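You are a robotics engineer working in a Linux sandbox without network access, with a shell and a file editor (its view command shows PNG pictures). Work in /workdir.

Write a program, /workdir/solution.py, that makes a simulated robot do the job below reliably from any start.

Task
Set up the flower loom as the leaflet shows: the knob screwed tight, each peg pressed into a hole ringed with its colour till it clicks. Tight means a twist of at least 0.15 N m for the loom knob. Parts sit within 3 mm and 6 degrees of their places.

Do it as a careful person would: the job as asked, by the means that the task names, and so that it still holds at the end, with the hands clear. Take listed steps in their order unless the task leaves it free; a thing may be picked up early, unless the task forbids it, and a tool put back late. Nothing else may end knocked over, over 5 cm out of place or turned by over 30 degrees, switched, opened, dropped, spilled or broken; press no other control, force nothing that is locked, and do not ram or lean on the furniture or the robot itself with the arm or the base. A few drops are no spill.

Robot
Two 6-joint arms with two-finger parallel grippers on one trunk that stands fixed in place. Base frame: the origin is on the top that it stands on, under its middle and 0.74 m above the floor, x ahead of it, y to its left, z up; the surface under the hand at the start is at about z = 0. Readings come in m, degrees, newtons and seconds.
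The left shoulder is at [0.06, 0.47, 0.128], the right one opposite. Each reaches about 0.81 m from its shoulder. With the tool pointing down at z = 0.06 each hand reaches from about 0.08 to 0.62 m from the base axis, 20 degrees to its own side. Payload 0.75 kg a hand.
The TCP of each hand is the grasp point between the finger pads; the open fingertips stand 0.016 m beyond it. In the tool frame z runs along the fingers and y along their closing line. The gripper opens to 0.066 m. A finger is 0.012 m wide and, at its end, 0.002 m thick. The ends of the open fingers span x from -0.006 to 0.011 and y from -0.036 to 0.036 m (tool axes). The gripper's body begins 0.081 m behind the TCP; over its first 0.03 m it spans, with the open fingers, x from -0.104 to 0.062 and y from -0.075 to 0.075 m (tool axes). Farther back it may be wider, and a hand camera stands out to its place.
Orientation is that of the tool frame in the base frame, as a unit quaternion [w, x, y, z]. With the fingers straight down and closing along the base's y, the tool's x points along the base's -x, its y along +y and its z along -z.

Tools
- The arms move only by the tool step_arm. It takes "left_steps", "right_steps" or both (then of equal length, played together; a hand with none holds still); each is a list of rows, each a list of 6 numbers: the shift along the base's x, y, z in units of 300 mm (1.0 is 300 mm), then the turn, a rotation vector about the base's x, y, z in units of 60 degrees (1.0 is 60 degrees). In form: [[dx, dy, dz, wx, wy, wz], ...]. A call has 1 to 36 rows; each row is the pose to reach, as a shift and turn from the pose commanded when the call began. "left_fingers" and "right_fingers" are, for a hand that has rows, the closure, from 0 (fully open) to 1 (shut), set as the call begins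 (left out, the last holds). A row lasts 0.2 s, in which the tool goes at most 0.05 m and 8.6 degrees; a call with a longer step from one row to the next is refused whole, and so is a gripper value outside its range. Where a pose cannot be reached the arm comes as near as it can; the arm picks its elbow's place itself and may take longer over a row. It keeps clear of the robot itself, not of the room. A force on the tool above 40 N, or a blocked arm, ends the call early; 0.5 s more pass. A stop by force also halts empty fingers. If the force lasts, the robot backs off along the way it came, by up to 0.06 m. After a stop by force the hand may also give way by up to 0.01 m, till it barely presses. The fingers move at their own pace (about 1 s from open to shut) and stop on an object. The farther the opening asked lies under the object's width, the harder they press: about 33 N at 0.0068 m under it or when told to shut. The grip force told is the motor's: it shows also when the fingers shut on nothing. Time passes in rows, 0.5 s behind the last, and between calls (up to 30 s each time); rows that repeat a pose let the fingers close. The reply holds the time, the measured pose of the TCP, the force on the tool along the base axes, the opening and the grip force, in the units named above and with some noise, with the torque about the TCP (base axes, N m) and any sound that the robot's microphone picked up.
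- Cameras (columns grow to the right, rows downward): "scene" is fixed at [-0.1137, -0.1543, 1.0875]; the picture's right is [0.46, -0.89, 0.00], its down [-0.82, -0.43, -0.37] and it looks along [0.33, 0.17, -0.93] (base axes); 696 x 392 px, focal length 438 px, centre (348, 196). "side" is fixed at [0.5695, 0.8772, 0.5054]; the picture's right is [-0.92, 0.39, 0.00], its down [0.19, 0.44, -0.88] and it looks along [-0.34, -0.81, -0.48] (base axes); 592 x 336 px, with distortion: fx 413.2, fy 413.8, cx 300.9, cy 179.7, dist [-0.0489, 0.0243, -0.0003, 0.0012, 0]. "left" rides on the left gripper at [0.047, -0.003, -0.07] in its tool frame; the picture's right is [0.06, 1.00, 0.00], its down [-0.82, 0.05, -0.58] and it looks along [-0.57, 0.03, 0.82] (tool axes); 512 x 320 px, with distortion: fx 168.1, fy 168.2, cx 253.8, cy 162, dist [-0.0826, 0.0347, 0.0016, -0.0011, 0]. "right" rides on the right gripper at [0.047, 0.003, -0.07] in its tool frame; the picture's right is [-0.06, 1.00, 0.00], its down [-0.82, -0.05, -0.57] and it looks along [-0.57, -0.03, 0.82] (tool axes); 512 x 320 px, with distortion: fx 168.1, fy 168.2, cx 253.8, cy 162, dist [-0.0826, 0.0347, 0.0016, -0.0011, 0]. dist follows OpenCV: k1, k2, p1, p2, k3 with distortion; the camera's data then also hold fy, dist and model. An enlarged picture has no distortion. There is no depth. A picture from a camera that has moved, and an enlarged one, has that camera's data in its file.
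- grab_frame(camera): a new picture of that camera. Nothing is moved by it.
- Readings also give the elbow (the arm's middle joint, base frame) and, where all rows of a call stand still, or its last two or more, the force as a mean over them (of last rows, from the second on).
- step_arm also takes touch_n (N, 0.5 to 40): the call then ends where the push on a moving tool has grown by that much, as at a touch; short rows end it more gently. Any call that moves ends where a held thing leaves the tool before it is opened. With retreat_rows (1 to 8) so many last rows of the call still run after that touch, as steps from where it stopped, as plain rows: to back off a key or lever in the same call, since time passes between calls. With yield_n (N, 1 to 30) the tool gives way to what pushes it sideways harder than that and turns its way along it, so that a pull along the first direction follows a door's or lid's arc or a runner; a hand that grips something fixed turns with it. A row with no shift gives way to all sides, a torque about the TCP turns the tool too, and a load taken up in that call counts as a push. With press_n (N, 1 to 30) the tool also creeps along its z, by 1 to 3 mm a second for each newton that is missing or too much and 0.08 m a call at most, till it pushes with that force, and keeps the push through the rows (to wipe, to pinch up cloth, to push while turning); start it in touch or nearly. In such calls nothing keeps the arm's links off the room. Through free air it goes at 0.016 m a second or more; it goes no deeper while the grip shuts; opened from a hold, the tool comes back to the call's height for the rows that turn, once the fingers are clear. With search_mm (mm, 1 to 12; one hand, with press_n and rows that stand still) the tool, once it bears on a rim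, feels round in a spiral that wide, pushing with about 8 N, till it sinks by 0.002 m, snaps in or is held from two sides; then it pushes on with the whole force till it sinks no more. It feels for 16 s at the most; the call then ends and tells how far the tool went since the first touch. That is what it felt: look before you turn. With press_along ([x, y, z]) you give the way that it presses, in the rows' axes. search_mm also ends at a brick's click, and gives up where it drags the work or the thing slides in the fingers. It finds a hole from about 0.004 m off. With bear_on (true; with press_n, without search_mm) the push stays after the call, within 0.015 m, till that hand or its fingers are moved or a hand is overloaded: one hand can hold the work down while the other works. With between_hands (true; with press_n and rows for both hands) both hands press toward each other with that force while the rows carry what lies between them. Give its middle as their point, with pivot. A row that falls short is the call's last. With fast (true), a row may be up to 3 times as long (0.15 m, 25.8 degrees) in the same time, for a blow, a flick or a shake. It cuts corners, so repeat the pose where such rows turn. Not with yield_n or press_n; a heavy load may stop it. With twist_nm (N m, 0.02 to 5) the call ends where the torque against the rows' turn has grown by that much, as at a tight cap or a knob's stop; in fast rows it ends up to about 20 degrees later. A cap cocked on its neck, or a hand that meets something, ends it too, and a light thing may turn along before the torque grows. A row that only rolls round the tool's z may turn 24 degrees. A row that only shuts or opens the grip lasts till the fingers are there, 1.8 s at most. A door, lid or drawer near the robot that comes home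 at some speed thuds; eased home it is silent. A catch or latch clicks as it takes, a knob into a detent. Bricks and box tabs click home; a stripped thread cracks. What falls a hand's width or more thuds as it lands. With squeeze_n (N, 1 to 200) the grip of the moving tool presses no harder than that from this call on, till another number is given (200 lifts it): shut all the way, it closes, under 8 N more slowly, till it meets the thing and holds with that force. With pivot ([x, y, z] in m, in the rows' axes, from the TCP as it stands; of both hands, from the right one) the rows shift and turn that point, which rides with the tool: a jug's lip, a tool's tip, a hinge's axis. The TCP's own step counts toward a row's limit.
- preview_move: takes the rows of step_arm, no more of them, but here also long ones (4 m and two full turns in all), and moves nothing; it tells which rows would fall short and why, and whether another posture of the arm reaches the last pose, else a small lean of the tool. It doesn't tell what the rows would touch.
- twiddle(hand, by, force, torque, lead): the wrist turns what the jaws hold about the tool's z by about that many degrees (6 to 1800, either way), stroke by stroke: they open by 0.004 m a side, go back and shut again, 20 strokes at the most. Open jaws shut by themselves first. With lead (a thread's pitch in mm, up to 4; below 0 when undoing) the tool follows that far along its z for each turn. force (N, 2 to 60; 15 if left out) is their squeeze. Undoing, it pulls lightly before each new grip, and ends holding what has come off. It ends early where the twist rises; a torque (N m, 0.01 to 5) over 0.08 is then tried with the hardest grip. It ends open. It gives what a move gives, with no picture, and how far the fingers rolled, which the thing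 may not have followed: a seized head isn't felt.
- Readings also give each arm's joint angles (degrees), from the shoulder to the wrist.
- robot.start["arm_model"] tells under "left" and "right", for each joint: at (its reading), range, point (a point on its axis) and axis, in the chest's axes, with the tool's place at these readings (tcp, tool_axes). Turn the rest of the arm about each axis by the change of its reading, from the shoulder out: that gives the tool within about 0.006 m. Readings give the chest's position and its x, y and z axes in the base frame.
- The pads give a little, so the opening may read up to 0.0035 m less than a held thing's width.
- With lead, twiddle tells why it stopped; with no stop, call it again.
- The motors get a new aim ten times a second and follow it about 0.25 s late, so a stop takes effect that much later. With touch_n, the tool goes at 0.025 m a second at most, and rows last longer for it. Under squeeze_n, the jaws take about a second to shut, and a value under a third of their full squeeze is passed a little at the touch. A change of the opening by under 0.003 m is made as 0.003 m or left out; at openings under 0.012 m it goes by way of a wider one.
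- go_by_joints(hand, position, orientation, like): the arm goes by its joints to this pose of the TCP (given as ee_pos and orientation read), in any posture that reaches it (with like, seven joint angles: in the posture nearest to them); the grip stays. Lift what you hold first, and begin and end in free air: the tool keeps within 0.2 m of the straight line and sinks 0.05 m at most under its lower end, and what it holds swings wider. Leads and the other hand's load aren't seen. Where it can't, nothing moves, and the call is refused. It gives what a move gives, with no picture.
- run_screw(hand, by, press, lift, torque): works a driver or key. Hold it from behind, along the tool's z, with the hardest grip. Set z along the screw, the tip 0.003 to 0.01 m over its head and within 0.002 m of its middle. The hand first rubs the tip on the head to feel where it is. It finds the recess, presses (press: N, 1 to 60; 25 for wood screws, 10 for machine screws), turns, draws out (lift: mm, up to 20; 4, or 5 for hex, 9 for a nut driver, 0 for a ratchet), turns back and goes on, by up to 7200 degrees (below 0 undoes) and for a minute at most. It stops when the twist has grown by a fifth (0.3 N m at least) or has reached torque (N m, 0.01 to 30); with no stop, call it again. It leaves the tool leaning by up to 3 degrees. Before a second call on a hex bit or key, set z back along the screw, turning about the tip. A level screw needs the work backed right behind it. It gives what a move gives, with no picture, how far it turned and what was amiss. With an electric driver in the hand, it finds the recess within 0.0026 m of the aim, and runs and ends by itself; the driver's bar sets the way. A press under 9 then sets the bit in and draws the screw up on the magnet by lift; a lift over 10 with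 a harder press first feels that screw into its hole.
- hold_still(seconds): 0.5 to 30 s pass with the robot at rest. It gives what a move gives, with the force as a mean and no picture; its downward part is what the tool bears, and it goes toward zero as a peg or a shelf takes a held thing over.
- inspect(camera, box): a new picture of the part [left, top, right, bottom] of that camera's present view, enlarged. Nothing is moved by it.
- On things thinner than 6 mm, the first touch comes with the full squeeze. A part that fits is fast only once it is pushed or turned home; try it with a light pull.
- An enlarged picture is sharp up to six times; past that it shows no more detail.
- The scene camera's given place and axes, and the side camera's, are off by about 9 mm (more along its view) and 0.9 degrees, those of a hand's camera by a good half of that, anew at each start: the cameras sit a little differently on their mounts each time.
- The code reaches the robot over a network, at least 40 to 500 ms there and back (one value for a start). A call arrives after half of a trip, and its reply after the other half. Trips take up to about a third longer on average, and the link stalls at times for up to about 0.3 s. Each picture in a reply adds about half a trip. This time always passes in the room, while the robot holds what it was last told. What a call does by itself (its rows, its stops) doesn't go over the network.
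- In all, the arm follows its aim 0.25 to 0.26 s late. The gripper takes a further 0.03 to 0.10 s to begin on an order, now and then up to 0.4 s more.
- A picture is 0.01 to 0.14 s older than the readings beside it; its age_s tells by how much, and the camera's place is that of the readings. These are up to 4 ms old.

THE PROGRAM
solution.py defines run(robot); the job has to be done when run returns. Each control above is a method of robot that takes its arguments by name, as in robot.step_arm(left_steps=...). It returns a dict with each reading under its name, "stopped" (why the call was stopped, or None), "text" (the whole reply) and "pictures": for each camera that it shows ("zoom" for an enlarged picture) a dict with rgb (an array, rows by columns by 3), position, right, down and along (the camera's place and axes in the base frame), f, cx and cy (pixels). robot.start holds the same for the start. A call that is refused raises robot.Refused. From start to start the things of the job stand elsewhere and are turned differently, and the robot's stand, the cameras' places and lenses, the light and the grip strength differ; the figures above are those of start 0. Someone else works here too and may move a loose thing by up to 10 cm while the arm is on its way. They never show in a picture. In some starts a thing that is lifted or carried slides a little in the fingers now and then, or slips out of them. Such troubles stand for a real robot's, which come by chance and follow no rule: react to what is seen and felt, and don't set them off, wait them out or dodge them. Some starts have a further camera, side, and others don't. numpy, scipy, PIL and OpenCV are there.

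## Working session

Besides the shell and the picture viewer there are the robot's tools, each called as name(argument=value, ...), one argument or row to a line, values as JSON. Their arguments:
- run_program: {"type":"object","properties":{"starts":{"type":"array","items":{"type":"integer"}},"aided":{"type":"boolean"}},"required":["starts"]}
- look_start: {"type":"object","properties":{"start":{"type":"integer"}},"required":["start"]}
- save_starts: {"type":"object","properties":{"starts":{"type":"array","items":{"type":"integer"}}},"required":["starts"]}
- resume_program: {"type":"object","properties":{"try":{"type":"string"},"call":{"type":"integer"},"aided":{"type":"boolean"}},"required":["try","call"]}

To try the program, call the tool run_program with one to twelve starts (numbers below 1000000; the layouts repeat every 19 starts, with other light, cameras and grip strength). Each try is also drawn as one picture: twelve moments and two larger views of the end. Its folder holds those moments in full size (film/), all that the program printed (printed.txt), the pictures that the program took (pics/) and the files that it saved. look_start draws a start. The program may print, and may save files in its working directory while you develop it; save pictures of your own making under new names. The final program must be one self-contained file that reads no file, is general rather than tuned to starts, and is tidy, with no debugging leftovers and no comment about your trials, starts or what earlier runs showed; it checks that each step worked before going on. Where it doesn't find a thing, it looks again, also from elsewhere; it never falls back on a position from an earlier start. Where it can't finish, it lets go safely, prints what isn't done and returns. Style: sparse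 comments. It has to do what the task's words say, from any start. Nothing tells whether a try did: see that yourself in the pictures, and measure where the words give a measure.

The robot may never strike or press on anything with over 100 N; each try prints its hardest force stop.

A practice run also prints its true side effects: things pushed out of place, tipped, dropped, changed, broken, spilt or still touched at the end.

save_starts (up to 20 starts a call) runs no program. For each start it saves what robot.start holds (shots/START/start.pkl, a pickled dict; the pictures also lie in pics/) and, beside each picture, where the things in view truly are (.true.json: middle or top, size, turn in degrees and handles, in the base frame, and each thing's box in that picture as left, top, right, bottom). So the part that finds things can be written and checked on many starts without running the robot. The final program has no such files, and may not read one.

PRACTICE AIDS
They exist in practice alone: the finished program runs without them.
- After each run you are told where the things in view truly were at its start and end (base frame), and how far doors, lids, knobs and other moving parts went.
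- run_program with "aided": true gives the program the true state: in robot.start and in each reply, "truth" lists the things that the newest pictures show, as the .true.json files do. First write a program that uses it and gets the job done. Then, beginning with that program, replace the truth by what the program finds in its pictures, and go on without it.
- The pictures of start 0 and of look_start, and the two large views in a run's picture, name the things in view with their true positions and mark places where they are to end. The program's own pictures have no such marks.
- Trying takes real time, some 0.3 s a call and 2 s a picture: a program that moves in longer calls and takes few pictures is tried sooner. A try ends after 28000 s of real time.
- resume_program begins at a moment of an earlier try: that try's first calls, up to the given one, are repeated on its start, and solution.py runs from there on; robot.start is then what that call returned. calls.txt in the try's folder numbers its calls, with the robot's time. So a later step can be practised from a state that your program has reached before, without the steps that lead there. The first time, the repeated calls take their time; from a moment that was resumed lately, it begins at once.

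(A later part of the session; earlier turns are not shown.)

```bash
cd /workdir && cat src/h_job.py
```

```text
# ---------------------------------------------------------------- what is where

# Places of the hand, with its turn and its lean, from which an arm sees its half of the table.
SURVEYS = [[(.06, .21, -40, 0), (.22, .3, 15, 12), (.29, .23, -10, 0), (.39, .33, 10, 0), (.5, .27, -10, 0)],
           [(.02, .19, -70, 0), (.14, .1, -50, 0), (.24, .26, 30, 15), (.33, .46, 40, 10), (.33, .2, -30, 0),
            (.45, .45, 20, 0), (.43, .12, -30, 0), (.52, .3, 0, -10)]]


class Bench:
    """Keeps track of the things on the table, and moves the hands clear of them."""

    def __init__(self, robot):
        self.robot = robot
        self.arms = [Arm(robot, name) for name in ('left', 'right')]
        self.scene_camera = np.array(robot.start['pictures']['scene']['position'])
        self.chance = np.random.default_rng(0)
        self.base = self.leaflet = self.knob = None
        self.trays, self.wheels, self.pegs = [], {}, []
        self.mounted, self.seated, self.known_meetings = [], {}, {}
        self.strokes, self.unsure = 0, True
        self.calibrated = self.tight = self.checked = False

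    def other(self, arm):
        return self.arms[arm is self.arms[0]]

    def by_reach(self, point):
        return sorted(self.arms, key=lambda arm: dist(point[:2], arm.shoulder[:2]))

    def things(self):
        things = [*self.wheels.values(), self.knob, *self.pegs, *self.seated.values()]
        return [thing for thing in things if thing and all(thing is not arm.held for arm in self.arms)]

    def grounds(self):
        """The table and what stands firm on it."""
        blocks = [box(np.eye(4), (-1, -1, -.1), (1, 1, 0))] + [block for T in self.trays for block in tray_blocks(T)]
        return blocks + (base_blocks(self.base) if self.base is not None else [])

    def stands(self):
        """The robot's own fixed parts, with the berth that it gives them."""
        eye = self.scene_camera
        feet = [tube(flat(*arm.shoulder[:2], 0, 0), r, 0, top) for arm in self.arms for r, top in ((.113, .093), (.056, .157))]
        return feet + [tube(np.eye(4), .05, 0, .3), tube(pose(axes([1, 0, 0], eye)), .05, 0, dist(eye, 0))]

    def room(self):
        I = np.eye(4)
        x, low, high = self.leaflet or (.48, -.3, .3)
        blocks = [box(I, (.7, -1, 0), (1, 1, 1)), box(I, (-1, -1, 0), (1, -.63, 1)), box(I, (.5, -1, .52), (1, 1, 1)),
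                  box(pose(rot([0, -55 * DEG, 0]), (x - 4 * MM, 0, 0)), (0, low - 4 * MM, -.2), (.4, high + 4 * MM, 0))]
        return blocks + [box(I, (-.2, -.6, 0), (.7, .6, .08))] * (self.base is None)

    def obstacles(self, but=None):
        return self.room() + self.stands() + self.grounds() + [block for thing in self.things() if thing is not but for block in thing.blocks()]

    def fits(self, arm, T, margin, blocks):
        """The posture for a pose, if it is within reach and clear."""
        q = arm.ik(T)
        return q if q is not None and clearance(thinned(arm.balls(q)), blocks) > margin else None

    def move(self, arm, T, alone=False, **options):
        q, other = arm.ik(T, margin=2 * DEG), self.other(arm)
        if q is None:
            raise Failed(f'the {arm.name} hand cannot reach {np.round(T[:3, 3], 3)}')
        if arm.adrift:
            arm.anchor()
        if not (alone or other.held or other.parked) and between(thinned(arm.balls(q)), thinned(other.balls(other.q))) < .08:
            self.park(other)
        path = route(arm, arm.polished(q, T), self.obstacles(), other)
        if path is None:
            raise Failed(f'no way for the {arm.name} hand to {np.round(T[:3, 3], 3)}')
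        arm.bias, arm.parked = arm.bias * 0, False
        arm.follow(path, **options)

    def park(self, arm):
        if not arm.parked:
            self.move(arm, pose(rot(UP * -20 * DEG * arm.side) @ DOWN, (.28, .36 * arm.side, .19)), alone=True)
            arm.parked = True

    def view_from(self, arm, point, radius, bearing, tilt, distance, yaws=(0, 45, -45, 90, -90, 135, -135)):
        """A picture of a place, from a camera about that far towards that bearing; None if there is no room."""
        ray, blocks = -polar(np.sin(tilt), bearing, np.cos(tilt)), self.obstacles()
        facing = np.arctan2(*(point - arm.shoulder)[1::-1])
        options = []
        for yaw in yaws:
            R = axes(-polar(1, facing + yaw * DEG), ray) @ rot([0, AHEAD, 0])
            T = arm.viewpoint(point, R, distance)
            q = self.fits(arm, T, .02, blocks)
            if q is not None:
                options.append((np.abs(q - arm.q).max() + abs(yaw) / 100, T))
        if not options:
            return None
        self.move(arm, min(options, key=lambda option: option[0])[1], opening=OPEN, rest=3)
        return arm.look(point, radius)

    def views_round(self, arm, point, radius, count, tilt, distance):
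        facing, views = np.arctan2(*(point - arm.shoulder)[1::-1]), []
        for k in range(count):
            for swing, slant in itertools.product((0, .5, -.5, 1, -1), (tilt, tilt * 1.5, tilt * 2.2)):
                view = self.view_from(arm, point, radius, facing + np.pi + (k - (count - 1) / 2) * 2 + swing * (1 if k else -1), slant, distance)
                if view:
                    views.append(view)
                    break
        if len(views) < 2:
            raise Failed(f'the {arm.name} hand has no room to look at {np.round(point, 2)}')
        return views

    def survey(self, arm, places, tips=None, spread=0.):
        views, blocks = [], self.obstacles()
        for x, y, yaw, lean in places:
            R = rot([0, lean * DEG, 0]) @ rot(UP * yaw * DEG * arm.side) @ DOWN
            poses = (pose(R, (x, y * arm.side, .235) + self.chance.uniform(-1, 1, 3) * [1, 1, .3] * (spread + k * 3 * MM)) for k in range(20))
            for T in itertools.islice((T for T in poses if self.fits(arm, T, .015, blocks) is not None), 1):
                self.move(arm, T, opening=OPEN, rest=3)
                views += [arm.look(box=(left, 0, left + .45, .45)) for left in (.11, .44)]
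                if tips is not None:
                    tips.append(arm.look(apply(arm.T, CORNER), 34 * MM))
        self.move(arm, pose(rot([-25 * DEG * arm.side, 0, 0]) @ rot(UP * -80 * DEG * arm.side) @ DOWN, (.3, .13 * arm.side, .25)), rest=3)
        views.append(arm.look(box=(.2, 0, .8, .6)))
        self.park(arm)
        return views

    def sight(self, arm, wheel):
        """The wheel's rims from where the hand is, as a list of none or one sighting."""
        thing = self.wheels[wheel]
        for radius in (wheel.radius + .025, wheel.radius + .11):
            view = arm.look(thing.middle, radius)
            found = wheel.match(view, thing.middle[2], yaw_of(thing.T))
            if found:
                if dist(found[0][:3, 3], thing.middle) > .04:
                    thing.T = found[0]
                return [(wheel, view, *found[1:])]
        return []

    def orbit(self, arm, wheel, count):
        """Sightings of a wheel from well spread postures."""
        sightings, blocks = [], self.obstacles()
        for k, yaw in enumerate(np.linspace(-105, 105, count) * DEG):
            middle = self.wheels[wheel].middle
            facing = np.arctan2(*(middle - arm.shoulder)[1::-1])
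            for swing, distance in itertools.product(np.array([0, 1, -1, 2, -2, 3]) * .9, (.28, .24) if k % 2 else (.21, .25)):
                T = arm.viewpoint(middle, rot(polar(24 * DEG, k * 2.4 + swing)) @ rot(UP * (facing + yaw)) @ DOWN, distance)
                if self.fits(arm, T, .025, blocks) is not None:
                    self.move(arm, T, rest=4)
                    sightings += self.sight(arm, wheel)
                    break
        self.park(arm)
        return sightings

    def find_wheels(self, views):
        for wheel in (RING, DISC):
            if self.wheels.get(wheel) not in self.mounted:
                found = [match for match in (wheel.match(view, 20 * MM) for view in views) if match]
                if not found:
                    raise Lost(f'the {wheel.name} was not found')
                self.wheels[wheel] = Thing(wheel, max(found, key=lambda match: len(match[1]))[0])

    def prepare(self):
        """Looks the table over, and learns how the arms and their cameras differ from their readings."""
        for arm in self.arms:
            self.park(arm)
        views, self.tips = [], []
        for arm in self.arms:
            close = []
            own = self.survey(arm, SURVEYS[0], close)
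            arm.tint, px = table_tint(own), fingertips(close)
            for view in own:
                view.balance(arm.tint)
            views += own
            self.tips += [(close[0], arm.width, px)] * (px is not None)
        for attempt in range(3):
            try:
                self.find_wheels(views)
                self.sightings = [s for wheel, thing in self.wheels.items() for s in self.orbit(self.by_reach(thing.middle)[0], wheel, 10)]
                self.poses = {wheel: thing.T for wheel, thing in self.wheels.items()}
                misses = calibrate(self.arms, self.poses, self.sightings, self.tips)
                self.sightings = [s for s, miss in zip(self.sightings, misses) if miss < .6]
                if all(sum(view.arm is arm for _, view, _, _ in self.sightings) >= 8 for arm in self.arms):
                    return self.join_arms(views)
            except Failed:
                pass
            views = [view for arm in self.arms for view in self.survey(arm, SURVEYS[1 - attempt % 2])]
        raise Failed('the ring and the disc were not seen well enough')

    def join_arms(self, views):
        """Sets the offsets of the two first joints so that both arms see the base in one place."""
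        own = [[arm.placed(view) for view in views if view.arm is arm] for arm in self.arms]
        base = find_base(views, [T for T in map(find_tray, own, (1, -1)) if T is not None])
        if base is None:
            raise Failed('the base was not found')
        seen = [fit_base(base, part, MM)[0] for part in own]
        swing = [np.r_[np.cross(arm.axes[0], T[:3, 3] - arm.shoulder)[:2], PLATE * arm.axes[0, 2]] for arm, T in zip(self.arms, seen)]
        gap = difference(*seen)[[0, 1, 5]] * [1, 1, PLATE]
        turns = np.linalg.lstsq(np.r_[np.c_[-swing[0], swing[1]], .03 * np.eye(2)], np.r_[gap, 0, 0], rcond=None)[0]
        note('join', difference(*seen) / np.repeat([MM, DEG], 3), turns / DEG, (gap - np.c_[-swing[0], swing[1]] @ turns) * 1e3)
        for arm, turn in zip(self.arms, turns):
            arm.offset[0] += turn
        return [view.arm.placed(view) for view in views]

    def shift_loom(self, change):
        self.base = change @ self.base
        for thing in self.mounted + list(self.seated.values()):
            thing.T = change @ thing.T

    def place_base(self, base):
        """Takes a new pose of the base, whose sides look alike, with all that sits on it."""
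        if self.base is None:
            self.base = base
        yaw = yaw_of(self.base) + wrap(yaw_of(base) - yaw_of(self.base), np.pi / 2)
        self.shift_loom(flat(*base[:3, 3], yaw) @ inv(self.base))

    def peg_shots(self, views, colour, others=()):
        """The views and their masks of that colour, without the leaflet, the rims, the pegs in place and any others."""
        shots = []
        for view in views:
            mask, alike = view.mask(colour), leaflet_cover(view, self.leaflet)
            for wheel, thing in self.wheels.items():
                for hole in apply(thing.T, wheel.holes[wheel.tints == colour]):
                    if view.shows(hole, -60):
                        alike |= view.hull(hole + polar(RIM + 3 * MM, np.arange(12) * np.pi / 6))
            for peg in [*self.seated.values(), *others]:
                if peg.colour == colour and view.shows(peg.middle, -100):
                    alike |= grown(PEG.cover(view, peg.T), (MM if peg in others else 4 * MM) * view.scale(peg.middle))
            shots.append((view.without(alike & grown(mask, 3)), mask & ~alike))
        return shots

    def take_stock(self, views):
        trays = [find_tray([view for view in views if view.arm is arm], arm.side) for arm in self.arms]
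        self.trays = max([T for T in trays if T is not None], self.trays, key=len)
        self.leaflet = find_leaflet(views) or (.48, -.3, .3)
        base = find_base(views, self.trays)
        if base is not None and (self.base is None or dist(base[:3, 3], self.base[:3, 3]) < .15):
            self.place_base(base)
        if self.base is None:
            raise Lost('the base was not found')
        self.find_wheels(views)
        if self.knob not in self.mounted:
            skip = [leaflet_cover(view, self.leaflet) | view.hull(apply(self.base, polar(.02, np.arange(6))) + UP * np.tile([[.03], [.075]], (3, 1)))
                    | np.bitwise_or.reduce([grown(wheel.cover(view, thing.T), 5) for wheel, thing in self.wheels.items()]) for view in views]
            T = find_knob(views, skip)
            self.knob = None if T is None else Thing(KNOB, T)
        self.pegs = [Thing(PEG, T, colour) for colour in COLOURS for T in find_pegs(self.peg_shots(views, colour), (.02, .02, MM, 1, .04))]
```

```bash
cd /workdir && cat src/i_steps.py
```

```text
# ---------------------------------------------------------------- ring, disc and knob

# Where to aim, beside the place that was seen, in one attempt after the other.
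GROPING = np.vstack([np.zeros((2, 3)), polar(1.3 * MM, np.arange(4) * np.pi / 2), polar(2.4 * MM, np.arange(6) * np.pi / 3)])
KNOB_LOOSE, KNOB_TIGHT = 65 * MM, 58 * MM


class Fitter(Bench):
    def take(self, arm, thing, G, opening, widths, gap=16 * MM, across=1.3 * MM, squeeze=200, lead=True):
        """Goes down from above the grasp G and closes on the thing."""
        if lead:
            arm.glide(backed(G, gap + 10 * MM), .08, opening=opening)
        arm.line_up(backed(G, gap), G[:3, 2], across)
        arm.creep(G)
        if abs(arm.miss(G)[2]) > 1.2 * MM:
            arm.line(backed(G, np.clip(arm.miss(G)[2], -2.5 * MM, 2.5 * MM)), .04)
        if arm.miss(G)[2] < -1.5 * MM:
            arm.line(backed(G, -arm.miss(G)[2]), .04)
        before = arm.miss(G)
        if dist(arm.miss(G), 0) > 4.5 * MM:
            note('take blocked', before * 1e3)
            raise Failed(f'the fingers did not get to the {thing.part.name}')
        arm.fingers(0, squeeze_n=squeeze)
        note('take', thing.part.name, before * 1e3, 'width', arm.width * 1e3, arm.miss(G) * 1e3)
        if not widths[0] * MM < arm.width < widths[1] * MM:
            raise Failed(f'the fingers missed the {thing.part.name}')
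        arm.held, arm.grip, arm.clasp = thing, inv(arm.T) @ thing.T, arm.width
        if thing.part is PEG:
            arm.grip[1, 3] -= PEG.middle(arm.grip)[1]

    def check_hold(self, arm):
        if arm.width < arm.clasp / 2:
            thing, arm.held = arm.held, None
            if thing.part is PEG:
                thing.T = PEG.at(PEG.middle(arm.T @ arm.grip) * [1, 1, 0] + UP * 10 * MM, [1, 0, 0])
            raise (Failed if thing.part is PEG else Lost)(f'the {thing.part.name} slipped out of the {arm.name} hand')

    def release(self, arm, opening, rise=.04):
        thing, arm.held, T = arm.held, None, arm.T
        thing.T = T @ arm.grip
        arm.follow([arm.q])
        arm.fingers(opening)
        arm.line(backed(T, rise))

    def set_on(self, arm, seat, entry, point, heights, attempts=GROPING, short=3 * MM):
        """Lowers the held thing through heights over its seat. It meets the work at height `entry`."""
        for aside in attempts:
            over = lambda height: shifted(seat, rot(UP * yaw_of(arm.T)) @ aside + UP * height) @ inv(arm.grip)
            arm.line_up(over(entry + 4 * MM), -UP, MM, apply(arm.grip, point))
            for height in heights:
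                arm.line(over(height), .03)
                reached = apply(arm.T @ arm.grip, point) - apply(seat, point)
                note('  set_on', height * 1e3, reached * 1e3, arm.force, arm.heard)
                if reached[2] > max(height, 0) + short:
                    break
            else:
                return
            arm.line(over(entry + 14 * MM), .06)
            self.check_hold(arm)
        raise Failed(f'the {arm.held.part.name} does not go into its place')

    def trace_wheel(self, wheel, views):
        T = self.wheels[wheel].T
        for found in filter(None, (wheel.match(view, T[2, 3], yaw_of(T)) for view in views)):
            T = found[0]
        T, seen = wheel.trace(T, views, [.03, .03, .03, .2, .2, .2], 9 * MM)
        note('studied', wheel.name, T[:3, 3] * 1e3, tilt_of(T) / DEG, yaw_of(T) / DEG)
        if seen.sum() < 3:
            raise Lost(f'the {wheel.name} is not where it was')
        return T

    def study_wheel(self, arm, wheel):
        thing = self.wheels[wheel]
        thing.T = self.trace_wheel(wheel, self.views_round(arm, thing.middle, wheel.radius + .04, 2, 15 * DEG, .23))

    def study_loom(self, arm):
        """Finds the loom anew, as this arm sees it."""
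        views = self.views_round(arm, self.base[:3, 3] + UP * PLATE_TOP, .13, 2, 13 * DEG, .24)
        if not self.mounted:
            base, agree = fit_base(self.base, views, MM)
            note('base', arm.name, len(views), base[:3, 3] * 1e3, yaw_of(base) / DEG, agree)
            if agree < .6:
                raise Lost('the base is not where it was')
            self.place_base(base)
            return views
        ring = self.wheels[RING]
        self.shift_loom(self.trace_wheel(RING, views) @ inv(ring.T))
        if self.wheels[DISC] in self.mounted and not self.seated:
            disc = inv(ring.T) @ self.trace_wheel(DISC, views)
            self.wheels[DISC].T = ring.T @ flat(*disc[:2, 3], 0, yaw_of(disc))
        return views

    def follow_loom(self, view, least=1.5):
        """Corrects the loom's pose by a close view of it."""
        ring, wheels = self.wheels[RING], [thing for thing in self.mounted if thing.part is not KNOB]
        rims = Rims(np.vstack([apply(inv(ring.T) @ thing.T, thing.part.holes) for thing in wheels]),
                    np.concatenate([thing.part.tints for thing in wheels]))
        T, seen = rims.trace(levelled(ring.T), [view], [5 * MM, 5 * MM, 3 * MM, .005, .005, .04], 12 * MM)
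        note('follow', difference(T, ring.T) / np.repeat([MM, DEG], 3))
        if seen.sum() < least:
            raise Lost('the loom is not where it was')
        self.shift_loom(T @ inv(ring.T))

    def wheel_in_hand(self, arm):
        self.check_hold(arm)
        wheel = arm.held.part
        view = arm.look((arm.T @ arm.grip)[:3, 3], wheel.radius + (.02 if wheel is RING else .05))
        T, seen = wheel.trace(arm.T @ arm.grip, [view], [3 * MM] * 3 + [.04] * 3, 14 * MM)
        if seen.sum() < 1.4:
            raise Failed(f'the {wheel.name} was not seen in the hand')
        note('in hand', difference(T, arm.T @ arm.grip) / np.repeat([MM, DEG], 3))
        arm.grip = inv(arm.T) @ T
        return view

    def seat_of(self, wheel, quarter):
        return levelled(self.base @ flat(0, 0, WHEEL_TOP, wheel.turn + quarter * np.pi / 2))

    def plan_wheel(self, arm, wheel):
        """A grip on the wheel, and the quarter turn by which it then goes on the base."""
        thing, plans = self.wheels[wheel], []
        blocks = self.obstacles(thing)
        beside = [block for other in self.things() if other is not thing for block in other.blocks()] + self.room()
        beside += [block for T in self.trays for block in tray_blocks(T)[1:]]
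        for yaw, side, lean in itertools.product(np.arange(24) * 15 * DEG, (1, -1) if wheel is RING else (0,), (0, 12 * DEG, 22 * DEG)):
            R = DOWN @ rot([0, lean, 0])
            G = flat(0, 0, 0, yaw) @ pose(R, np.array([0, side * 75, (-11 if side else 3) + 3 * lean]) * MM - R @ TIP)
            q = self.fits(arm, thing.T @ G, -5 * MM, blocks)
            if q is None or arm.straight(shifted(thing.T @ G, UP * .07), q) is None:
                continue
            room = min(clearance(hand_at(thing.T @ G, 44 * MM), beside), 8 * MM)
            for quarter in range(4):
                ends = [arm.ik(shifted(self.seat_of(wheel, quarter) @ G, UP * h)) for h in (0, .075)]
                if all(end is not None for end in ends) and clearance(thinned(arm.balls(ends[0])), self.room() + self.stands()) > .015:
                    cost = np.abs(q - ends[0]).max() + 3 * (arm.stretch(q) + arm.stretch(ends[0])) + .3 * abs(q[5]) + 6 * lean
                    plans.append((cost - room / (2 * MM), G, quarter))
        if not plans:
            raise Failed(f'the {arm.name} arm cannot carry the {wheel.name} to the base')
        return min(plans, key=lambda plan: plan[0])[1:]

    def mount_wheel(self, wheel):
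        thing = self.wheels[wheel]
        arm = self.by_reach(thing.middle)[0]
        self.park(self.other(arm))
        self.study_loom(arm)
        self.study_wheel(arm, wheel)
        G, quarter = self.plan_wheel(arm, wheel)
        self.move(arm, backed(thing.T @ G, .05), opening=44 * MM, rest=3)
        view = arm.look(thing.middle, wheel.radius + .02)
        thing.T, seen = wheel.trace(thing.T, [view], [3 * MM, 3 * MM, MM, .005, .005, .02], 8 * MM)
        if seen.sum() < 2:
            raise Lost(f'the {wheel.name} is not where it was')
        self.take(arm, thing, thing.T @ G, 44 * MM, (20, 33))
        arm.line(shifted(arm.T, UP * .06), .06)
        self.wheel_in_hand(arm)
        entry = 12 * MM if wheel is RING else STUD_TOP - WHEEL_TOP
        over = lambda height: shifted(self.seat_of(wheel, quarter), UP * height) @ inv(arm.grip)
        self.move(arm, over(.066), speed=.1)
        self.wheel_in_hand(arm)
        arm.glide(over(entry + 16 * MM), .06, rest=3)
        view = self.wheel_in_hand(arm)
        if wheel is DISC:
            self.follow_loom(view, 1)
        seat = self.seat_of(wheel, quarter)
        self.set_on(arm, seat, entry, np.zeros(3), np.r_[np.arange(entry - 5 * MM, 0, -7 * MM), -4 * MM], GROPING[:7])
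        self.release(arm, 44 * MM)
        self.study_wheel(arm, wheel)
        off = difference(thing.T, seat)
        note('seat', off / np.repeat([MM, DEG], 3))
        if dist(off[:2], 0) > 12 * MM or abs(off[2]) > 4 * MM or tilt_of(thing.T) > 2 * DEG:
            raise Lost(f'the {wheel.name} does not lie flat on the base')
        self.base = thing.T @ inv(seat) @ self.base if wheel is RING else self.base
        self.mounted.append(thing)

    def study_knob(self, arm):
        knob = self.knob
        views = self.views_round(arm, knob.middle, .04, 3, 28 * DEG, .15)
        T, overlap = KNOB.trace(knob.T, [(view, knob_mask(view, knob.middle)) for view in views], (.02, .02, .01, .5, .5), (12 * MM, 5 * MM, 2 * MM))
        note('knob', len(views), KNOB.middle(T) * 1e3, T[:3, 2] * 100, overlap)
        if overlap < .7:
            raise Lost('the knob is not where it was')
        knob.T = T

    def knob_seat(self, height, yaw=0.):
        """The knob's pose on the stud, with its foot at that height."""
        stud = apply(self.wheels[DISC].T, UP * (height + KNOB.length - WHEEL_TOP))
        return pose(rot(UP * yaw) @ DOWN, stud)

    def plan_knob(self, arm):
        """A grasp of the knob, the opening for it, and the knob's turn on the stud."""
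        plans, blocks, seat = [], self.obstacles(self.knob), self.knob_seat(KNOB_LOOSE)
        facing = np.arctan2(*(seat[:3, 3] - arm.shoulder)[1::-1])
        for yaw, depth, lean in itertools.product(np.arange(24) * 15 * DEG, (15 * MM, 11 * MM), (0, 12 * DEG, 22 * DEG)):
            R = rot([0, -lean, 0])
            G = pose(R, UP * (depth - 5 * MM) - R @ UP * (TIP[2] - 5 * MM))
            T = self.knob.T @ flat(0, 0, 0, yaw) @ G
            q = self.fits(arm, backed(T, .04), 0, blocks)
            ends = [arm.ik(shifted(self.knob_seat(KNOB_LOOSE, facing) @ G, UP * h)) for h in (0, .04)]
            if q is None or arm.ik(T) is None or any(end is None for end in ends):
                continue
            for opening in (42 * MM, 34 * MM):
                room = min(clearance(hand_at(T, opening), blocks), opening / 2 - 14 * MM, 4 * MM)
                plans.append((room / MM + depth / (4 * MM) - .5 * abs(q[5]) + 4 * abs(T[2, 1]) - 8 * lean, yaw, T, opening))
        if not plans:
            raise Failed('the knob is out of reach')
        _, yaw, T, opening = max(plans, key=lambda plan: plan[0])
        self.knob.T = self.knob.T @ flat(0, 0, 0, yaw)
        return T, opening, facing

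    def set_knob(self):
        if self.knob is None:
            raise Lost('the knob was not found')
        arm = self.by_reach(self.knob.middle)[0]
        self.study_loom(arm)
        self.study_knob(arm)
        G, opening, yaw = self.plan_knob(arm)
        self.move(arm, backed(G, .04), opening=opening, rest=3)
        view = arm.look(self.knob.middle, .04)
        if KNOB.overlap(self.knob.T, [(view, knob_mask(view, self.knob.middle))]) < .5:
            raise Lost('the knob is not where it was')
        self.take(arm, self.knob, G, opening, (21, 31), gap=19 * MM)
        arm.line(shifted(arm.T, UP * .05), .06)
        self.move(arm, shifted(self.knob_seat(KNOB_LOOSE, yaw), UP * .04) @ inv(arm.grip), speed=.1)
        arm.glide(shifted(self.knob_seat(KNOB_LOOSE, yaw), UP * .02) @ inv(arm.grip), rest=3)
        self.check_hold(arm)
        self.follow_loom(arm.look(self.wheels[DISC].middle, DISC.radius + .02))
        self.set_on(arm, self.knob_seat(KNOB_LOOSE, yaw), STUD_TOP - KNOB_LOOSE, UP * KNOB.length, [-3 * MM])
        self.release(arm, 42 * MM)
        self.knob.T, self.strokes = self.knob_seat(KNOB_LOOSE), 0
        self.mounted.append(self.knob)

    def wrench(self, arm):
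        """Grips the knob hard and turns on till the pads slip; returns the twist that it bore."""
        arm.fingers(0, squeeze_n=200)
        arm.lean(arm.q, -3 * UP)
        twists, peak = [], 0
        while len(twists) < (7 if peak > .1 else 3) and peak < .3:
            arm.roll(5 * DEG, 3 * DEG, rest=0)
            twists.append(arm.twist)
            peak = sum(sorted(twists)[-3:]) / 3
        note('wrench', np.array(twists) * 100, arm.heard)
        return peak

    def reach_for_knob(self, arm, yaw):
        """Brings the open fingers round the knob on the stud; returns the hand's pose."""
        grasp = lambda: self.knob_seat(KNOB_TIGHT, yaw) @ pose(p=UP * (10 * MM - TIP[2]))
        self.move(arm, backed(grasp(), .045), opening=40 * MM, rest=3)
        view = arm.look(self.wheels[DISC].middle, DISC.radius + .02)
        self.follow_loom(view)
        if KNOB.overlap(self.knob.T, [(view, knob_mask(view, self.knob.middle))]) < .4:
            self.mounted.remove(self.knob)
            raise Lost('the knob is not on the stud')
        arm.glide(backed(grasp(), .032))
        arm.line_up(backed(grasp(), .022), -UP, MM)
        return grasp()

    def tighten_knob(self):
        """Runs the knob down with a grip so light that it slips before the loom turns, then tightens it."""
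        arm, stroke = self.by_reach(self.knob.middle)[0], 240 * DEG
        yaw = np.arctan2(*(self.knob.middle - arm.shoulder)[1::-1]) + stroke / 2
        G = self.reach_for_knob(arm, yaw)
        for _ in range(18):
            self.strokes += 1
            try:
                if dist(arm.miss(G), 0) > 2 * MM:
                    arm.glide(G)
                arm.fingers(0, squeeze_n=min(max(self.strokes / 2 - 2, 4.5), 8))
                arm.roll(stroke)
                note('stroke', self.strokes, arm.width * 1e3, (arm.T - G)[:3, 3] * 1e3, arm.twist)
                self.tight = self.strokes > 8 and self.wrench(arm) > .22
                arm.fingers(40 * MM, squeeze_n=200)
            except Stopped:
                arm.fingers(40 * MM, squeeze_n=200)
                arm.line(shifted(arm.T, UP * .04))
                G = self.reach_for_knob(arm, yaw)
                continue
            if self.tight:
                arm.line(shifted(arm.T, UP * .04))
                self.knob.T = self.knob_seat(KNOB_TIGHT)
                return self.study_loom(arm)
            arm.roll(difference(G, arm.fk(arm.goal))[3:] @ G[:3, 2] % -(2 * np.pi), 20 * DEG)
        raise Failed('the knob does not get tight')
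```

```bash
cd /workdir && cat src/j_pegs.py
```

```text
# ---------------------------------------------------------------- pegs

PIN, HEAD = 11 * MM, 4.5 * MM
PADS = TIP - UP * 7.5 * MM
LEANS = np.array([15, 25, 35, 43]) * DEG
Grasp = namedtuple('Grasp', 'worth room peg T opening kind')


def head_grasp(lean):
    """The hand, in the frame of a peg that it holds from behind by the head."""
    R = rot([0, -lean, 0])
    return pose(R, UP * HEAD - R @ PADS)


def head_touch(lean):
    """The shut hand, in the frame of a peg on whose head it presses."""
    R = rot([0, -lean, 0])
    return pose(R, -R @ (CORNER - [1.5 * MM, 0, 0]))


def spun(T, x=(1, 0, 0)):
    """The same peg, with its frame's x towards that direction."""
    return pose(axes(x, T[:3, 2]), T[:3, 3])


def peg_grasps(P, lean):
    """Ways to take a peg, as (drawback, hand's pose, opening, gap to the peg, kind); the drawbacks count like mm of room."""
    axis, ways = P[:3, 2], []
    if abs(axis[2]) > .7:
        top = P if axis[2] < 0 else PEG.at(PEG.middle(P), -axis)
        for yaw, opening in itertools.product(np.arange(12) * np.pi / 6, (26, 19)):
            ways.append((0, spun(top, polar(1, yaw)) @ head_grasp(lean), opening, opening / 2 - 6, 'head' if axis[2] < 0 else 'any'))
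    if abs(axis[2]) < .85:
        down = axes(UP, axis)[:, 0] * -1
        for flip, roll, lean, s, depth, (opening, aside) in itertools.product(
                (1, -1), (0, 12, -12, 25, -25), (0, 15, -15, 30, -30), (25, 22.5, 16, 30), (4.5, 3),
                ((24, 0), (18, 0), (14, 0), (18, 2.5), (18, -2.5), (13, .7), (13, -.7))):
            R = axes(-axis * flip, rot(axis * roll * DEG) @ down)
            tip = apply(P, UP * s * MM) + R @ [0, aside * MM, depth * MM]
            R = R @ rot([0, lean * DEG, 0])
            fit = flip > 0 and 22 < s < 26 and lean > -20
            drawback = abs(roll) / 25 + abs(lean) / 25 + abs(s - 25) / 8 + (4.5 - depth) / 2 + abs(aside) / 5 + (0 if fit else 2.5)
            ways.append((drawback, pose(R, tip - R @ TIP), opening, opening / 2 - abs(aside) - 4.4, 'shaft' if fit else 'any'))
        for flip, skew, lean, aside, (opening, ahead) in itertools.product(
                (1, -1), (0, 7, -7, 14, -14), (0, 15, -15, 28, -28), (0, 2, -2), ((60, 0), (54, 0), (58, 3), (58, -3))):
            R = axes(np.cross(axis * flip, down), down) @ rot(UP * skew * DEG)
            tip = PEG.middle(P) + R @ [aside * MM, ahead * MM, (4 - abs(lean) / 20) * MM]
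            R = R @ rot([0, lean * DEG, 0])
            drawback = 3 + abs(lean) / 25 + abs(aside) / 4 + abs(skew) / 14
            ways.append((drawback, pose(R, tip - R @ TIP), opening, opening / 2 - abs(ahead) - 24, 'ends'))
    return ways


class Pegger(Fitter):
    def holes(self, colour):
        """The empty holes of a colour, as (wheel, number)."""
        return [(wheel, k) for wheel in self.wheels for k in np.flatnonzero(wheel.tints == colour) if (wheel, k) not in self.seated]

    def peg_seat(self, hole, yaw=0.):
        wheel, k = hole
        return pose(rot(UP * yaw) @ DOWN, apply(self.wheels[wheel].T, wheel.holes[k]) + UP * (PEG.length - PIN))

    def plan_hole(self, arm, holes, grasps):
        """One of the holes, the peg's turn in it and the number of the first of the grasps that serves."""
        for hole in sorted(holes, key=lambda hole: dist(self.peg_seat(hole)[:2, 3], arm.shoulder[:2])):
            blocks = self.obstacles(self.seated.get(hole))
            facing = np.arctan2(*(self.peg_seat(hole)[:3, 3] - arm.shoulder)[1::-1])
            for margin, (k, G), swing in itertools.product((9 * DEG, 3 * DEG), enumerate(grasps), (0, 20, -20, 40, -40, 70, -70)):
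                T = self.peg_seat(hole, facing + swing * DEG) @ G
                if all(arm.ik(shifted(T, UP * h), margin) is not None for h in (0, .06)) and clearance(hand_at(T, 24 * MM), blocks) > 3 * MM:
                    return hole, facing + swing * DEG, k
        raise Failed(f'the {arm.name} hand cannot reach the hole')

    def lean_for(self, arm, colour):
        return LEANS[self.plan_hole(arm, self.holes(colour), [head_grasp(lean) for lean in LEANS])[2]]

    def note_peg(self, peg):
        """Enters a peg as loose, or as standing in its hole."""
        for hole in self.holes(peg.colour):
            if dist(peg.middle, PEG.middle(self.peg_seat(hole))) < 7 * MM and peg.T[2, 2] < -.95:
                peg.T, self.seated[hole] = self.peg_seat(hole), peg
                return
        self.pegs.append(peg)

    def study_pegs(self, arm, place, radius=.06):
        """Looks at a place from two sides and takes the pegs there anew; returns those seen well."""
        views = self.views_round(arm, place, radius, 2, 24 * DEG, .1 + radius)
        self.trays = [fit_tray(T, views) for T in self.trays]
        levels = np.array([10, 26] + [48, 34] * bool(dist(place[:2], self.base[:2, 3]) < PLATE + radius)) * MM

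        def inside(peg):
            away = dist(peg.middle[:2], place[:2])
            clear = all(view.clear(peg.middle, 14 * MM * view.scale(peg.middle)) and view.steepness(peg.middle) > .6 for view in views)
            return away < .02 or away < radius and clear

        old = sorted(filter(inside, self.pegs), key=lambda peg: dist(peg.middle, place))
        rest, new = [peg for peg in self.pegs if peg not in old], []
        for colour in COLOURS:
            known = [peg for peg in old if peg.colour == colour]
            for T in find_pegs(self.peg_shots(views, colour, rest), (.02, .02, .01, 1, .4), [peg.T for peg in known], levels):
                peg = Thing(PEG, T, colour)
                peg.inherit(known)
                if inside(peg) or all(dist(other.middle, peg.middle) > .03 for other in rest if other.colour == colour):
                    new.append(peg)
        self.pegs = rest
        note('pegs', *[f'{p.colour} {p.middle * 1e3} {p.T[:3, 2] * 100}' for p in new], 'before', len(old))
        for peg in new:
            self.note_peg(peg)
        return [peg for peg in new if inside(peg) and peg in self.pegs]

    def trace_peg(self, peg, T, views, give, reaches=(6 * MM, 2 * MM)):
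        shots = self.peg_shots(views, peg.colour, [other for other in self.pegs if other is not peg])
        T, overlap = PEG.trace(T, shots, give, reaches)
        if overlap < .55:
            raise Failed(f'a {peg.colour} peg is not where it should be')
        return T

    def peg_in_hand(self, arm, view=None):
        """Measures the grip. One picture tells little of the distance, so that counts in part unless the peg has visibly slid."""
        self.check_hold(arm)
        view = view or arm.look(PEG.middle(arm.T @ arm.grip), .03)
        grip = inv(arm.T) @ self.trace_peg(arm.held, arm.T @ arm.grip, [view], (2 * MM, 2 * MM, 2 * MM, .15, .15), (8 * MM, 2 * MM))
        held, eye = apply(inv(arm.grip), PADS) * UP, arm.mount[:3, 3]
        moved, ray = apply(grip, held) - apply(arm.grip, held), unit(PADS - eye)
        note('peg in hand', arm.name, apply(arm.grip, UP * HEAD) * 1e3, arm.grip[:3, 2] * 100, '->', apply(grip, UP * HEAD) * 1e3, grip[:3, 2] * 100, 'across', dist(np.cross(moved, ray), 0) * 1e3)
        if dist(np.cross(moved, ray), 0) < 1.8 * MM:
            grip = shifted(grip, -.7 * (moved @ ray) * unit(PEG.middle(grip) - eye))
        arm.grip = grip

    def plan_peg(self, arm, peg):
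        """The grasp with the most room for the fingers, other than those tried; loose pegs nearby give way a little."""
        close = lambda blocks: [block for block in blocks if block.gaps(peg.middle[None])[0] < .2]
        grounds, stands = close(self.grounds()), close(self.stands())
        floors = [block for block in grounds if block.half[0] > .09]
        loose = close(block for other in self.pegs if other is not peg for block in other.blocks())
        firm = close(self.room() + [block for thing in self.things() if thing not in self.pegs for block in thing.blocks()])
        firm += [block for block in grounds if block not in floors]
        lean = self.lean_for(arm, peg.colour) if abs(peg.T[2, 2]) > .7 and self.holes(peg.colour) else 0
        ways = [(drawback + 2.5 * sum(dist(difference(G, T)[3:], 0) < 20 * DEG for T in peg.tried), G, *way)
                for drawback, G, *way in peg_grasps(peg.T, lean)]
        best = Grasp(-20, -20, peg, None, 0, '')
        for drawback, G, opening, gap, kind in sorted(ways, key=lambda way: way[0] - min(way[3], 4)):
            if min(gap, 4) - drawback <= best.worth:
                break
            balls = hand_at(G, opening * MM)
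            hard, soft, floor, berth = (clearance(balls, blocks) / MM for blocks in (firm, loose, floors, stands))
            room = min(gap, 4, hard, 3 * hard - 3, soft + 1, 3 * floor + 7, berth / 2)
            if room - drawback > best.worth and all(arm.ik(T, 4 * DEG) is not None for T in (G, backed(G, .045), shifted(G, UP * .05))):
                best = Grasp(room - drawback, room, peg, G, opening * MM, kind)
                debug = np.array([gap, hard, soft, floor, berth])
        note('plan', peg.colour, best.kind, best.opening * 1e3, best.worth, *([debug, 'tool z', best.T[:3, 2] * 100] if best.kind else []))
        return best

    def take_peg(self, arm, grasp):
        peg, opening, kind = grasp.peg, grasp.opening, grasp.kind
        if not kind:
            raise Failed(f'a {peg.colour} peg is out of reach')
        peg.tried.append(grasp.T)
        self.move(arm, backed(grasp.T, .04), opening=opening, rest=3)
        T = self.trace_peg(peg, peg.T, [arm.look(peg.middle, .035)], (4 * MM, 4 * MM, .5 * MM, .1, .02))
        note('hover', (PEG.middle(T) - peg.middle) * 1e3, T[:3, 2] * 100)
        G, peg.T = T @ inv(peg.T) @ grasp.T, T
        widths = dict(shaft=(5, 12.5), head=(6, 13), ends=(41, 50), any=(3, 13))[kind]
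        self.take(arm, peg, G, opening, widths, 14 * MM, 1.3 * MM if opening > 20 * MM else .9 * MM, 14 if kind == 'ends' else 200)
        arm.line(shifted(arm.T, (-peg.T[:3, 2] if kind == 'head' else UP) * .04), .06)
        self.check_hold(arm)

    def free_spots(self, arm):
        """Places on the table or a tray with nothing near them, the nearest first."""
        patch = np.vstack([polar(r, np.arange(12) * np.pi / 6, 3 * MM) for r in (8 * MM, 20 * MM, 32 * MM, 42 * MM)])
        blocks = self.obstacles()
        spots = np.array(list(itertools.product(np.arange(.06, .5, .02), np.arange(.1, .46, .02) * arm.side, (0, 6 * MM))))
        for spot in sorted(spots, key=lambda spot: dist(spot, arm.T[:3, 3])):
            gaps = np.min([block.gaps(spot + patch) for block in blocks], 0)
            if .24 < dist(spot[:2], arm.shoulder[:2]) < .5 and gaps.min() > 0 and gaps.max() < 6 * MM:
                yield spot

    def lay_down(self, arm):
        """Lays the held peg on a free spot."""
        axis = arm.grip[:3, 2]
        lean = min(np.arange(-40, 41, 2) * DEG, key=lambda lean: abs((rot([0, lean, 0]) @ axis)[2]) + abs(lean) / 20)
        for spot, swing in itertools.product(itertools.islice(self.free_spots(arm), 12), (0, 60, -60, 120, -120, 180)):
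            T = pose(rot(UP * (np.arctan2(*(spot - arm.shoulder)[1::-1]) + swing * DEG)) @ DOWN @ rot([0, lean, 0]))
            balls = np.vstack([hand_at(T, arm.width), arm.held.balls(T @ arm.grip)])
            T = shifted(T, spot - PEG.middle(T @ arm.grip) * [1, 1, 0] + UP * (MM - (balls[:, 2] - balls[:, 3]).min()))
            if arm.ik(T) is not None and self.fits(arm, shifted(T, UP * .04), .015, self.obstacles()) is not None:
                self.move(arm, shifted(T, UP * .04))
                arm.glide(shifted(T, UP * .012))
                arm.line(T, .03)
                arm.held.visits, arm.held.tried = 0, []
                return self.release(arm, min(arm.width + 14 * MM, OPEN))
        raise Failed('there is no free spot for a peg')

    def meetings(self, giver, lean):
        """Poses of the peg in which it can pass from hand to hand, the best first."""
        taker, key = self.other(giver), (giver.name, lean)
        if key not in self.known_meetings:
            options = []
            for x, y, z, yaw, dip, spin in itertools.product((.18, .26, .34), (.02, .1, .18), (.13, .17), range(0, 141, 20),
                                                             (20, 35, 50, 65), (-50, -25, 0, 25, 50)):
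                axis = polar(np.cos(dip * DEG), yaw * DEG * giver.side, -np.sin(dip * DEG))
                P = pose(rot(axis * spin * DEG) @ axes(-UP, axis), np.array([x, y * giver.side, z]) - axis * 25 * MM)
                postures = [giver.ik(P @ pose(axes([0, 0, -1], [1, 0, 0]), UP * 25 * MM)), taker.ik(P @ head_grasp(lean))]
                if all(q is not None and q[4] > 38 * DEG for q in postures):
                    cost = sum(.5 * abs(q[3]) + .2 * abs(q[5]) + .5 * abs(q[4] - 80 * DEG) + 30 * (arm.stretch(q) - .37) ** 2 for arm, q in zip((giver, taker), postures))
                    options.append((cost + 8 * z - 5 * min(dist(P[:2, 3], self.base[:2, 3]), .17), P))
            self.known_meetings[key] = [P for _, P in sorted(options, key=lambda option: option[0])]
        return self.known_meetings[key]

    def plan_meeting(self, giver, lean):
        taker, blocks = self.other(giver), self.obstacles()
        grip = spun(giver.grip, UP)
        for P in self.meetings(giver, lean):
            T, G = P @ inv(grip), P @ head_grasp(lean)
            given = [self.fits(giver, backed(T, gap), .02, blocks) for gap in (0, .04)]
            taken = [self.fits(taker, backed(G, gap), .02, blocks) for gap in (-.005, .045)]
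            if all(q is not None and q[4] > 30 * DEG for q in given + taken):
                if between(giver.balls(given[0])[HAND_BODY], taker.balls(taken[0])[HAND_BODY]) > 10 * MM:
                    return T
        raise Failed('the hands cannot meet')

    def pass_peg(self, giver):
        """The other hand takes the peg, which this one holds by its shaft, by the head."""
        taker, peg = self.other(giver), giver.held
        lean = self.lean_for(taker, peg.colour)
        self.move(giver, self.plan_meeting(giver, lean), rest=3)
        self.peg_in_hand(giver)
        if abs(giver.grip[0, 2]) < .75 or apply(inv(giver.grip), TIP - UP * 4.5 * MM)[2] < 20 * MM:
            raise Failed('a peg lies badly in the fingers')
        peg.T = giver.T @ spun(giver.grip, UP)
        self.move(taker, backed(peg.T @ head_grasp(lean), .045), opening=26 * MM, rest=3)
        views = []
        for gap, give in ((.02, .008), (None, .003)):
            views.append(taker.look(peg.middle, .03))
            for side in (1, -1):
                views[-1].hidden |= views[-1].hull(hand_at(giver.T, giver.width)[(HAND[:, 4] == side) & (HAND[:, 2] > -.03), :3] + peg.T[:3, 3] - (giver.T @ giver.grip)[:3, 3])
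            T = self.trace_peg(peg, peg.T, views, (give, give, give, .04, .04), (12 * MM, 5 * MM, 2 * MM) if gap else (3 * MM, 1.5 * MM))
            note('taker sees', apply(inv(peg.T), T[:3, 3]) * 1e3, peg.T[:3, :3].T @ T[:3, 2] * 100)
            peg.T = T
            if gap:
                taker.glide(backed(peg.T @ head_grasp(lean), gap), rest=3)
        self.take(taker, peg, peg.T @ head_grasp(lean), 26 * MM, (6, 13), 9 * MM, lead=False)
        giver.held = None
        giver.fingers(26 * MM)
        giver.line(backed(giver.T, .04))
        return taker

    def press(self, arm, T, force):
        """Pushes the hand down to T, rocking a little so that the peg does not jam; True if it clicked."""
        with suppress(Stopped):
            arm.lean(arm.polished(arm.ik(T, DEG), T), -force * UP, 3, .7 * DEG)
        note('  press', force, (arm.T - T)[:3, 3] * 1e3, arm.force, arm.width * 1e3, arm.heard)
        return 'snap' in arm.heard

    def push_in(self, arm, T):
        """Feels the held peg's pin into its hole and pushes it towards the hand's pose T; False if it met the rim."""
        pin, width = apply(arm.grip, UP * PEG.length), arm.width
        height = lambda: (apply(arm.T, pin) - apply(T, pin))[2]
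        arm.line_up(shifted(T, UP * (PIN + 4 * MM)), -UP, MM, pin)
        arm.line(shifted(T, UP * (PIN - 4 * MM)), .03)
        note('  feel', (apply(arm.T, pin) - apply(T, pin)) * 1e3, arm.force, arm.heard)
        for force, limit in ((2, 10.2), (4, 9.5), (7, 7.5), (10, 5.5), (13, 5.5)):
            if height() > limit * MM:
                return False
            if self.press(arm, shifted(T, UP * max(height() - 3 * MM, 0)), force) or height() < -2 * MM or arm.width < width - .6 * MM:
                break
            note('  at', height() * 1e3)
        return True

    def stands_in(self, arm, seat):
        """Looks whether the held peg stands in its hole, wherever it has slid to in the fingers."""
        view = arm.look(PEG.middle(seat), .035)
        T = self.trace_peg(arm.held, shifted(seat, UP * 4 * MM), [view], (.3 * MM, .3 * MM, 5 * MM, .03, .03), (9 * MM, 2 * MM))
        arm.grip, off = inv(arm.T) @ T, T[:3, 3] - seat[:3, 3]
        note('stands', off * 1e3, T[:3, 2] * 100)
        return off[2] < 7.5 * MM and dist(off[:2], 0) < 5 * MM and T[2, 2] < -.98

    def seat_peg(self, arm):
        peg = arm.held
        self.peg_in_hand(arm)
        if arm.grip[2, 2] < .6:
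            raise Failed('a peg lies badly in the fingers')
        hole, yaw, _ = self.plan_hole(arm, self.holes(peg.colour), [inv(spun(arm.grip))])
        over = lambda height: shifted(self.peg_seat(hole, yaw), UP * height) @ inv(spun(arm.grip))
        self.move(arm, over(PIN + .047), rest=3)
        self.follow_loom(arm.look(apply(self.peg_seat(hole), UP * PEG.length), .07))
        for aside in GROPING[:8]:
            arm.glide(over(PIN + .022), .06, rest=3)
            view = arm.look(apply(self.peg_seat(hole), UP * 18 * MM), .045)
            self.follow_loom(view, .8)
            self.peg_in_hand(arm, view)
            arm.heard = ''
            inside = self.push_in(arm, shifted(over(0), aside))
            peg.clicked = 'snap' in arm.heard
            note('seated', hole[0].name, hole[1], inside, peg.clicked)
            if peg.clicked or inside and self.stands_in(arm, self.peg_seat(hole)):
                self.pegs.remove(peg)
                self.seated[hole], peg.presses, arm.grip = peg, 0, inv(arm.T) @ self.peg_seat(hole)
                return self.release(arm, 24 * MM)
            arm.line(shifted(arm.T, UP * .014), .06, rest=0)
        raise Failed('a peg does not go into its hole')

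    def check_peg(self, hole, views):
        """Looks whether a peg stands in its hole; if not, it is taken for loose again."""
        peg = self.seated[hole]
        points = apply(peg.T, np.vstack([polar(2.5 * MM, np.arange(4) * np.pi / 2, s * MM) for s in (2, 6, 12)]))
        shares = [(view.sample(view.score(peg.colour), view.project(points)) > 1).mean() for view in views if view.clear(points[0])]
        note('check', hole[0].name, hole[1], np.array(shares) * 100)
        if max(shares, default=1) < .4:
            self.pegs.append(self.seated.pop(hole))
            raise Failed(f'a {peg.colour} peg is not in its hole')

    def press_home(self, hole):
        """Presses a peg that has not clicked yet with the shut fingertips."""
        peg, touches = self.seated[hole], [head_touch(lean) for lean in LEANS]
        arm = self.by_reach(peg.middle)[0]
        _, yaw, k = self.plan_hole(arm, [hole], touches)
        over = lambda height: shifted(self.peg_seat(hole, yaw), UP * height) @ touches[k]
        self.move(arm, over(.05), opening=OPEN, rest=3)
        view = arm.look(peg.middle, .06)
        self.follow_loom(view, .8)
        self.check_peg(hole, [view])
        arm.glide(over(.025), opening=0)
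        arm.line_up(over(.012), -UP, MM)
        arm.heard, peg.presses = '', peg.presses + 1
        arm.line(over(MM), .03)
        peg.clicked = any(self.press(arm, over(MM), force) for force in (5, 10, 15, 21, 27)[:2 + peg.presses])
        arm.line(shifted(arm.T, UP * .04), opening=24 * MM)

    def fit_peg(self, colour):
        """Puts in one peg of that colour; one that lies awkwardly, or in its way, is only laid down elsewhere."""
        loose = [peg for peg in self.pegs if peg.colour == colour]
        if not loose:
            raise Lost(f'no loose {colour} peg was found')
        peg = min(loose, key=lambda peg: (peg.visits, -peg.middle[2]))
        arm, place = self.by_reach(peg.middle)[0], peg.middle
        peg.visits += 1
        found = [peg for peg in self.study_pegs(arm, place) if peg.colour == colour]
        if not found:
            return self.study_pegs(arm, place, .13)
        peg = min(found, key=lambda peg: dist(peg.middle, place))
        grasp = self.plan_peg(arm, peg)
        if grasp.room < .5:
            beside = [other for other in self.pegs if other is not peg and between(peg.balls(), other.balls()) < 12 * MM]
            grasp = max([grasp] + [self.plan_peg(arm, other) for other in beside], key=lambda grasp: grasp.room)
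        self.take_peg(arm, grasp)
        if grasp.peg.colour == colour and grasp.kind in ('head', 'shaft'):
            self.seat_peg(arm if grasp.kind == 'head' else self.pass_peg(arm))
        else:
            self.lay_down(arm)
```

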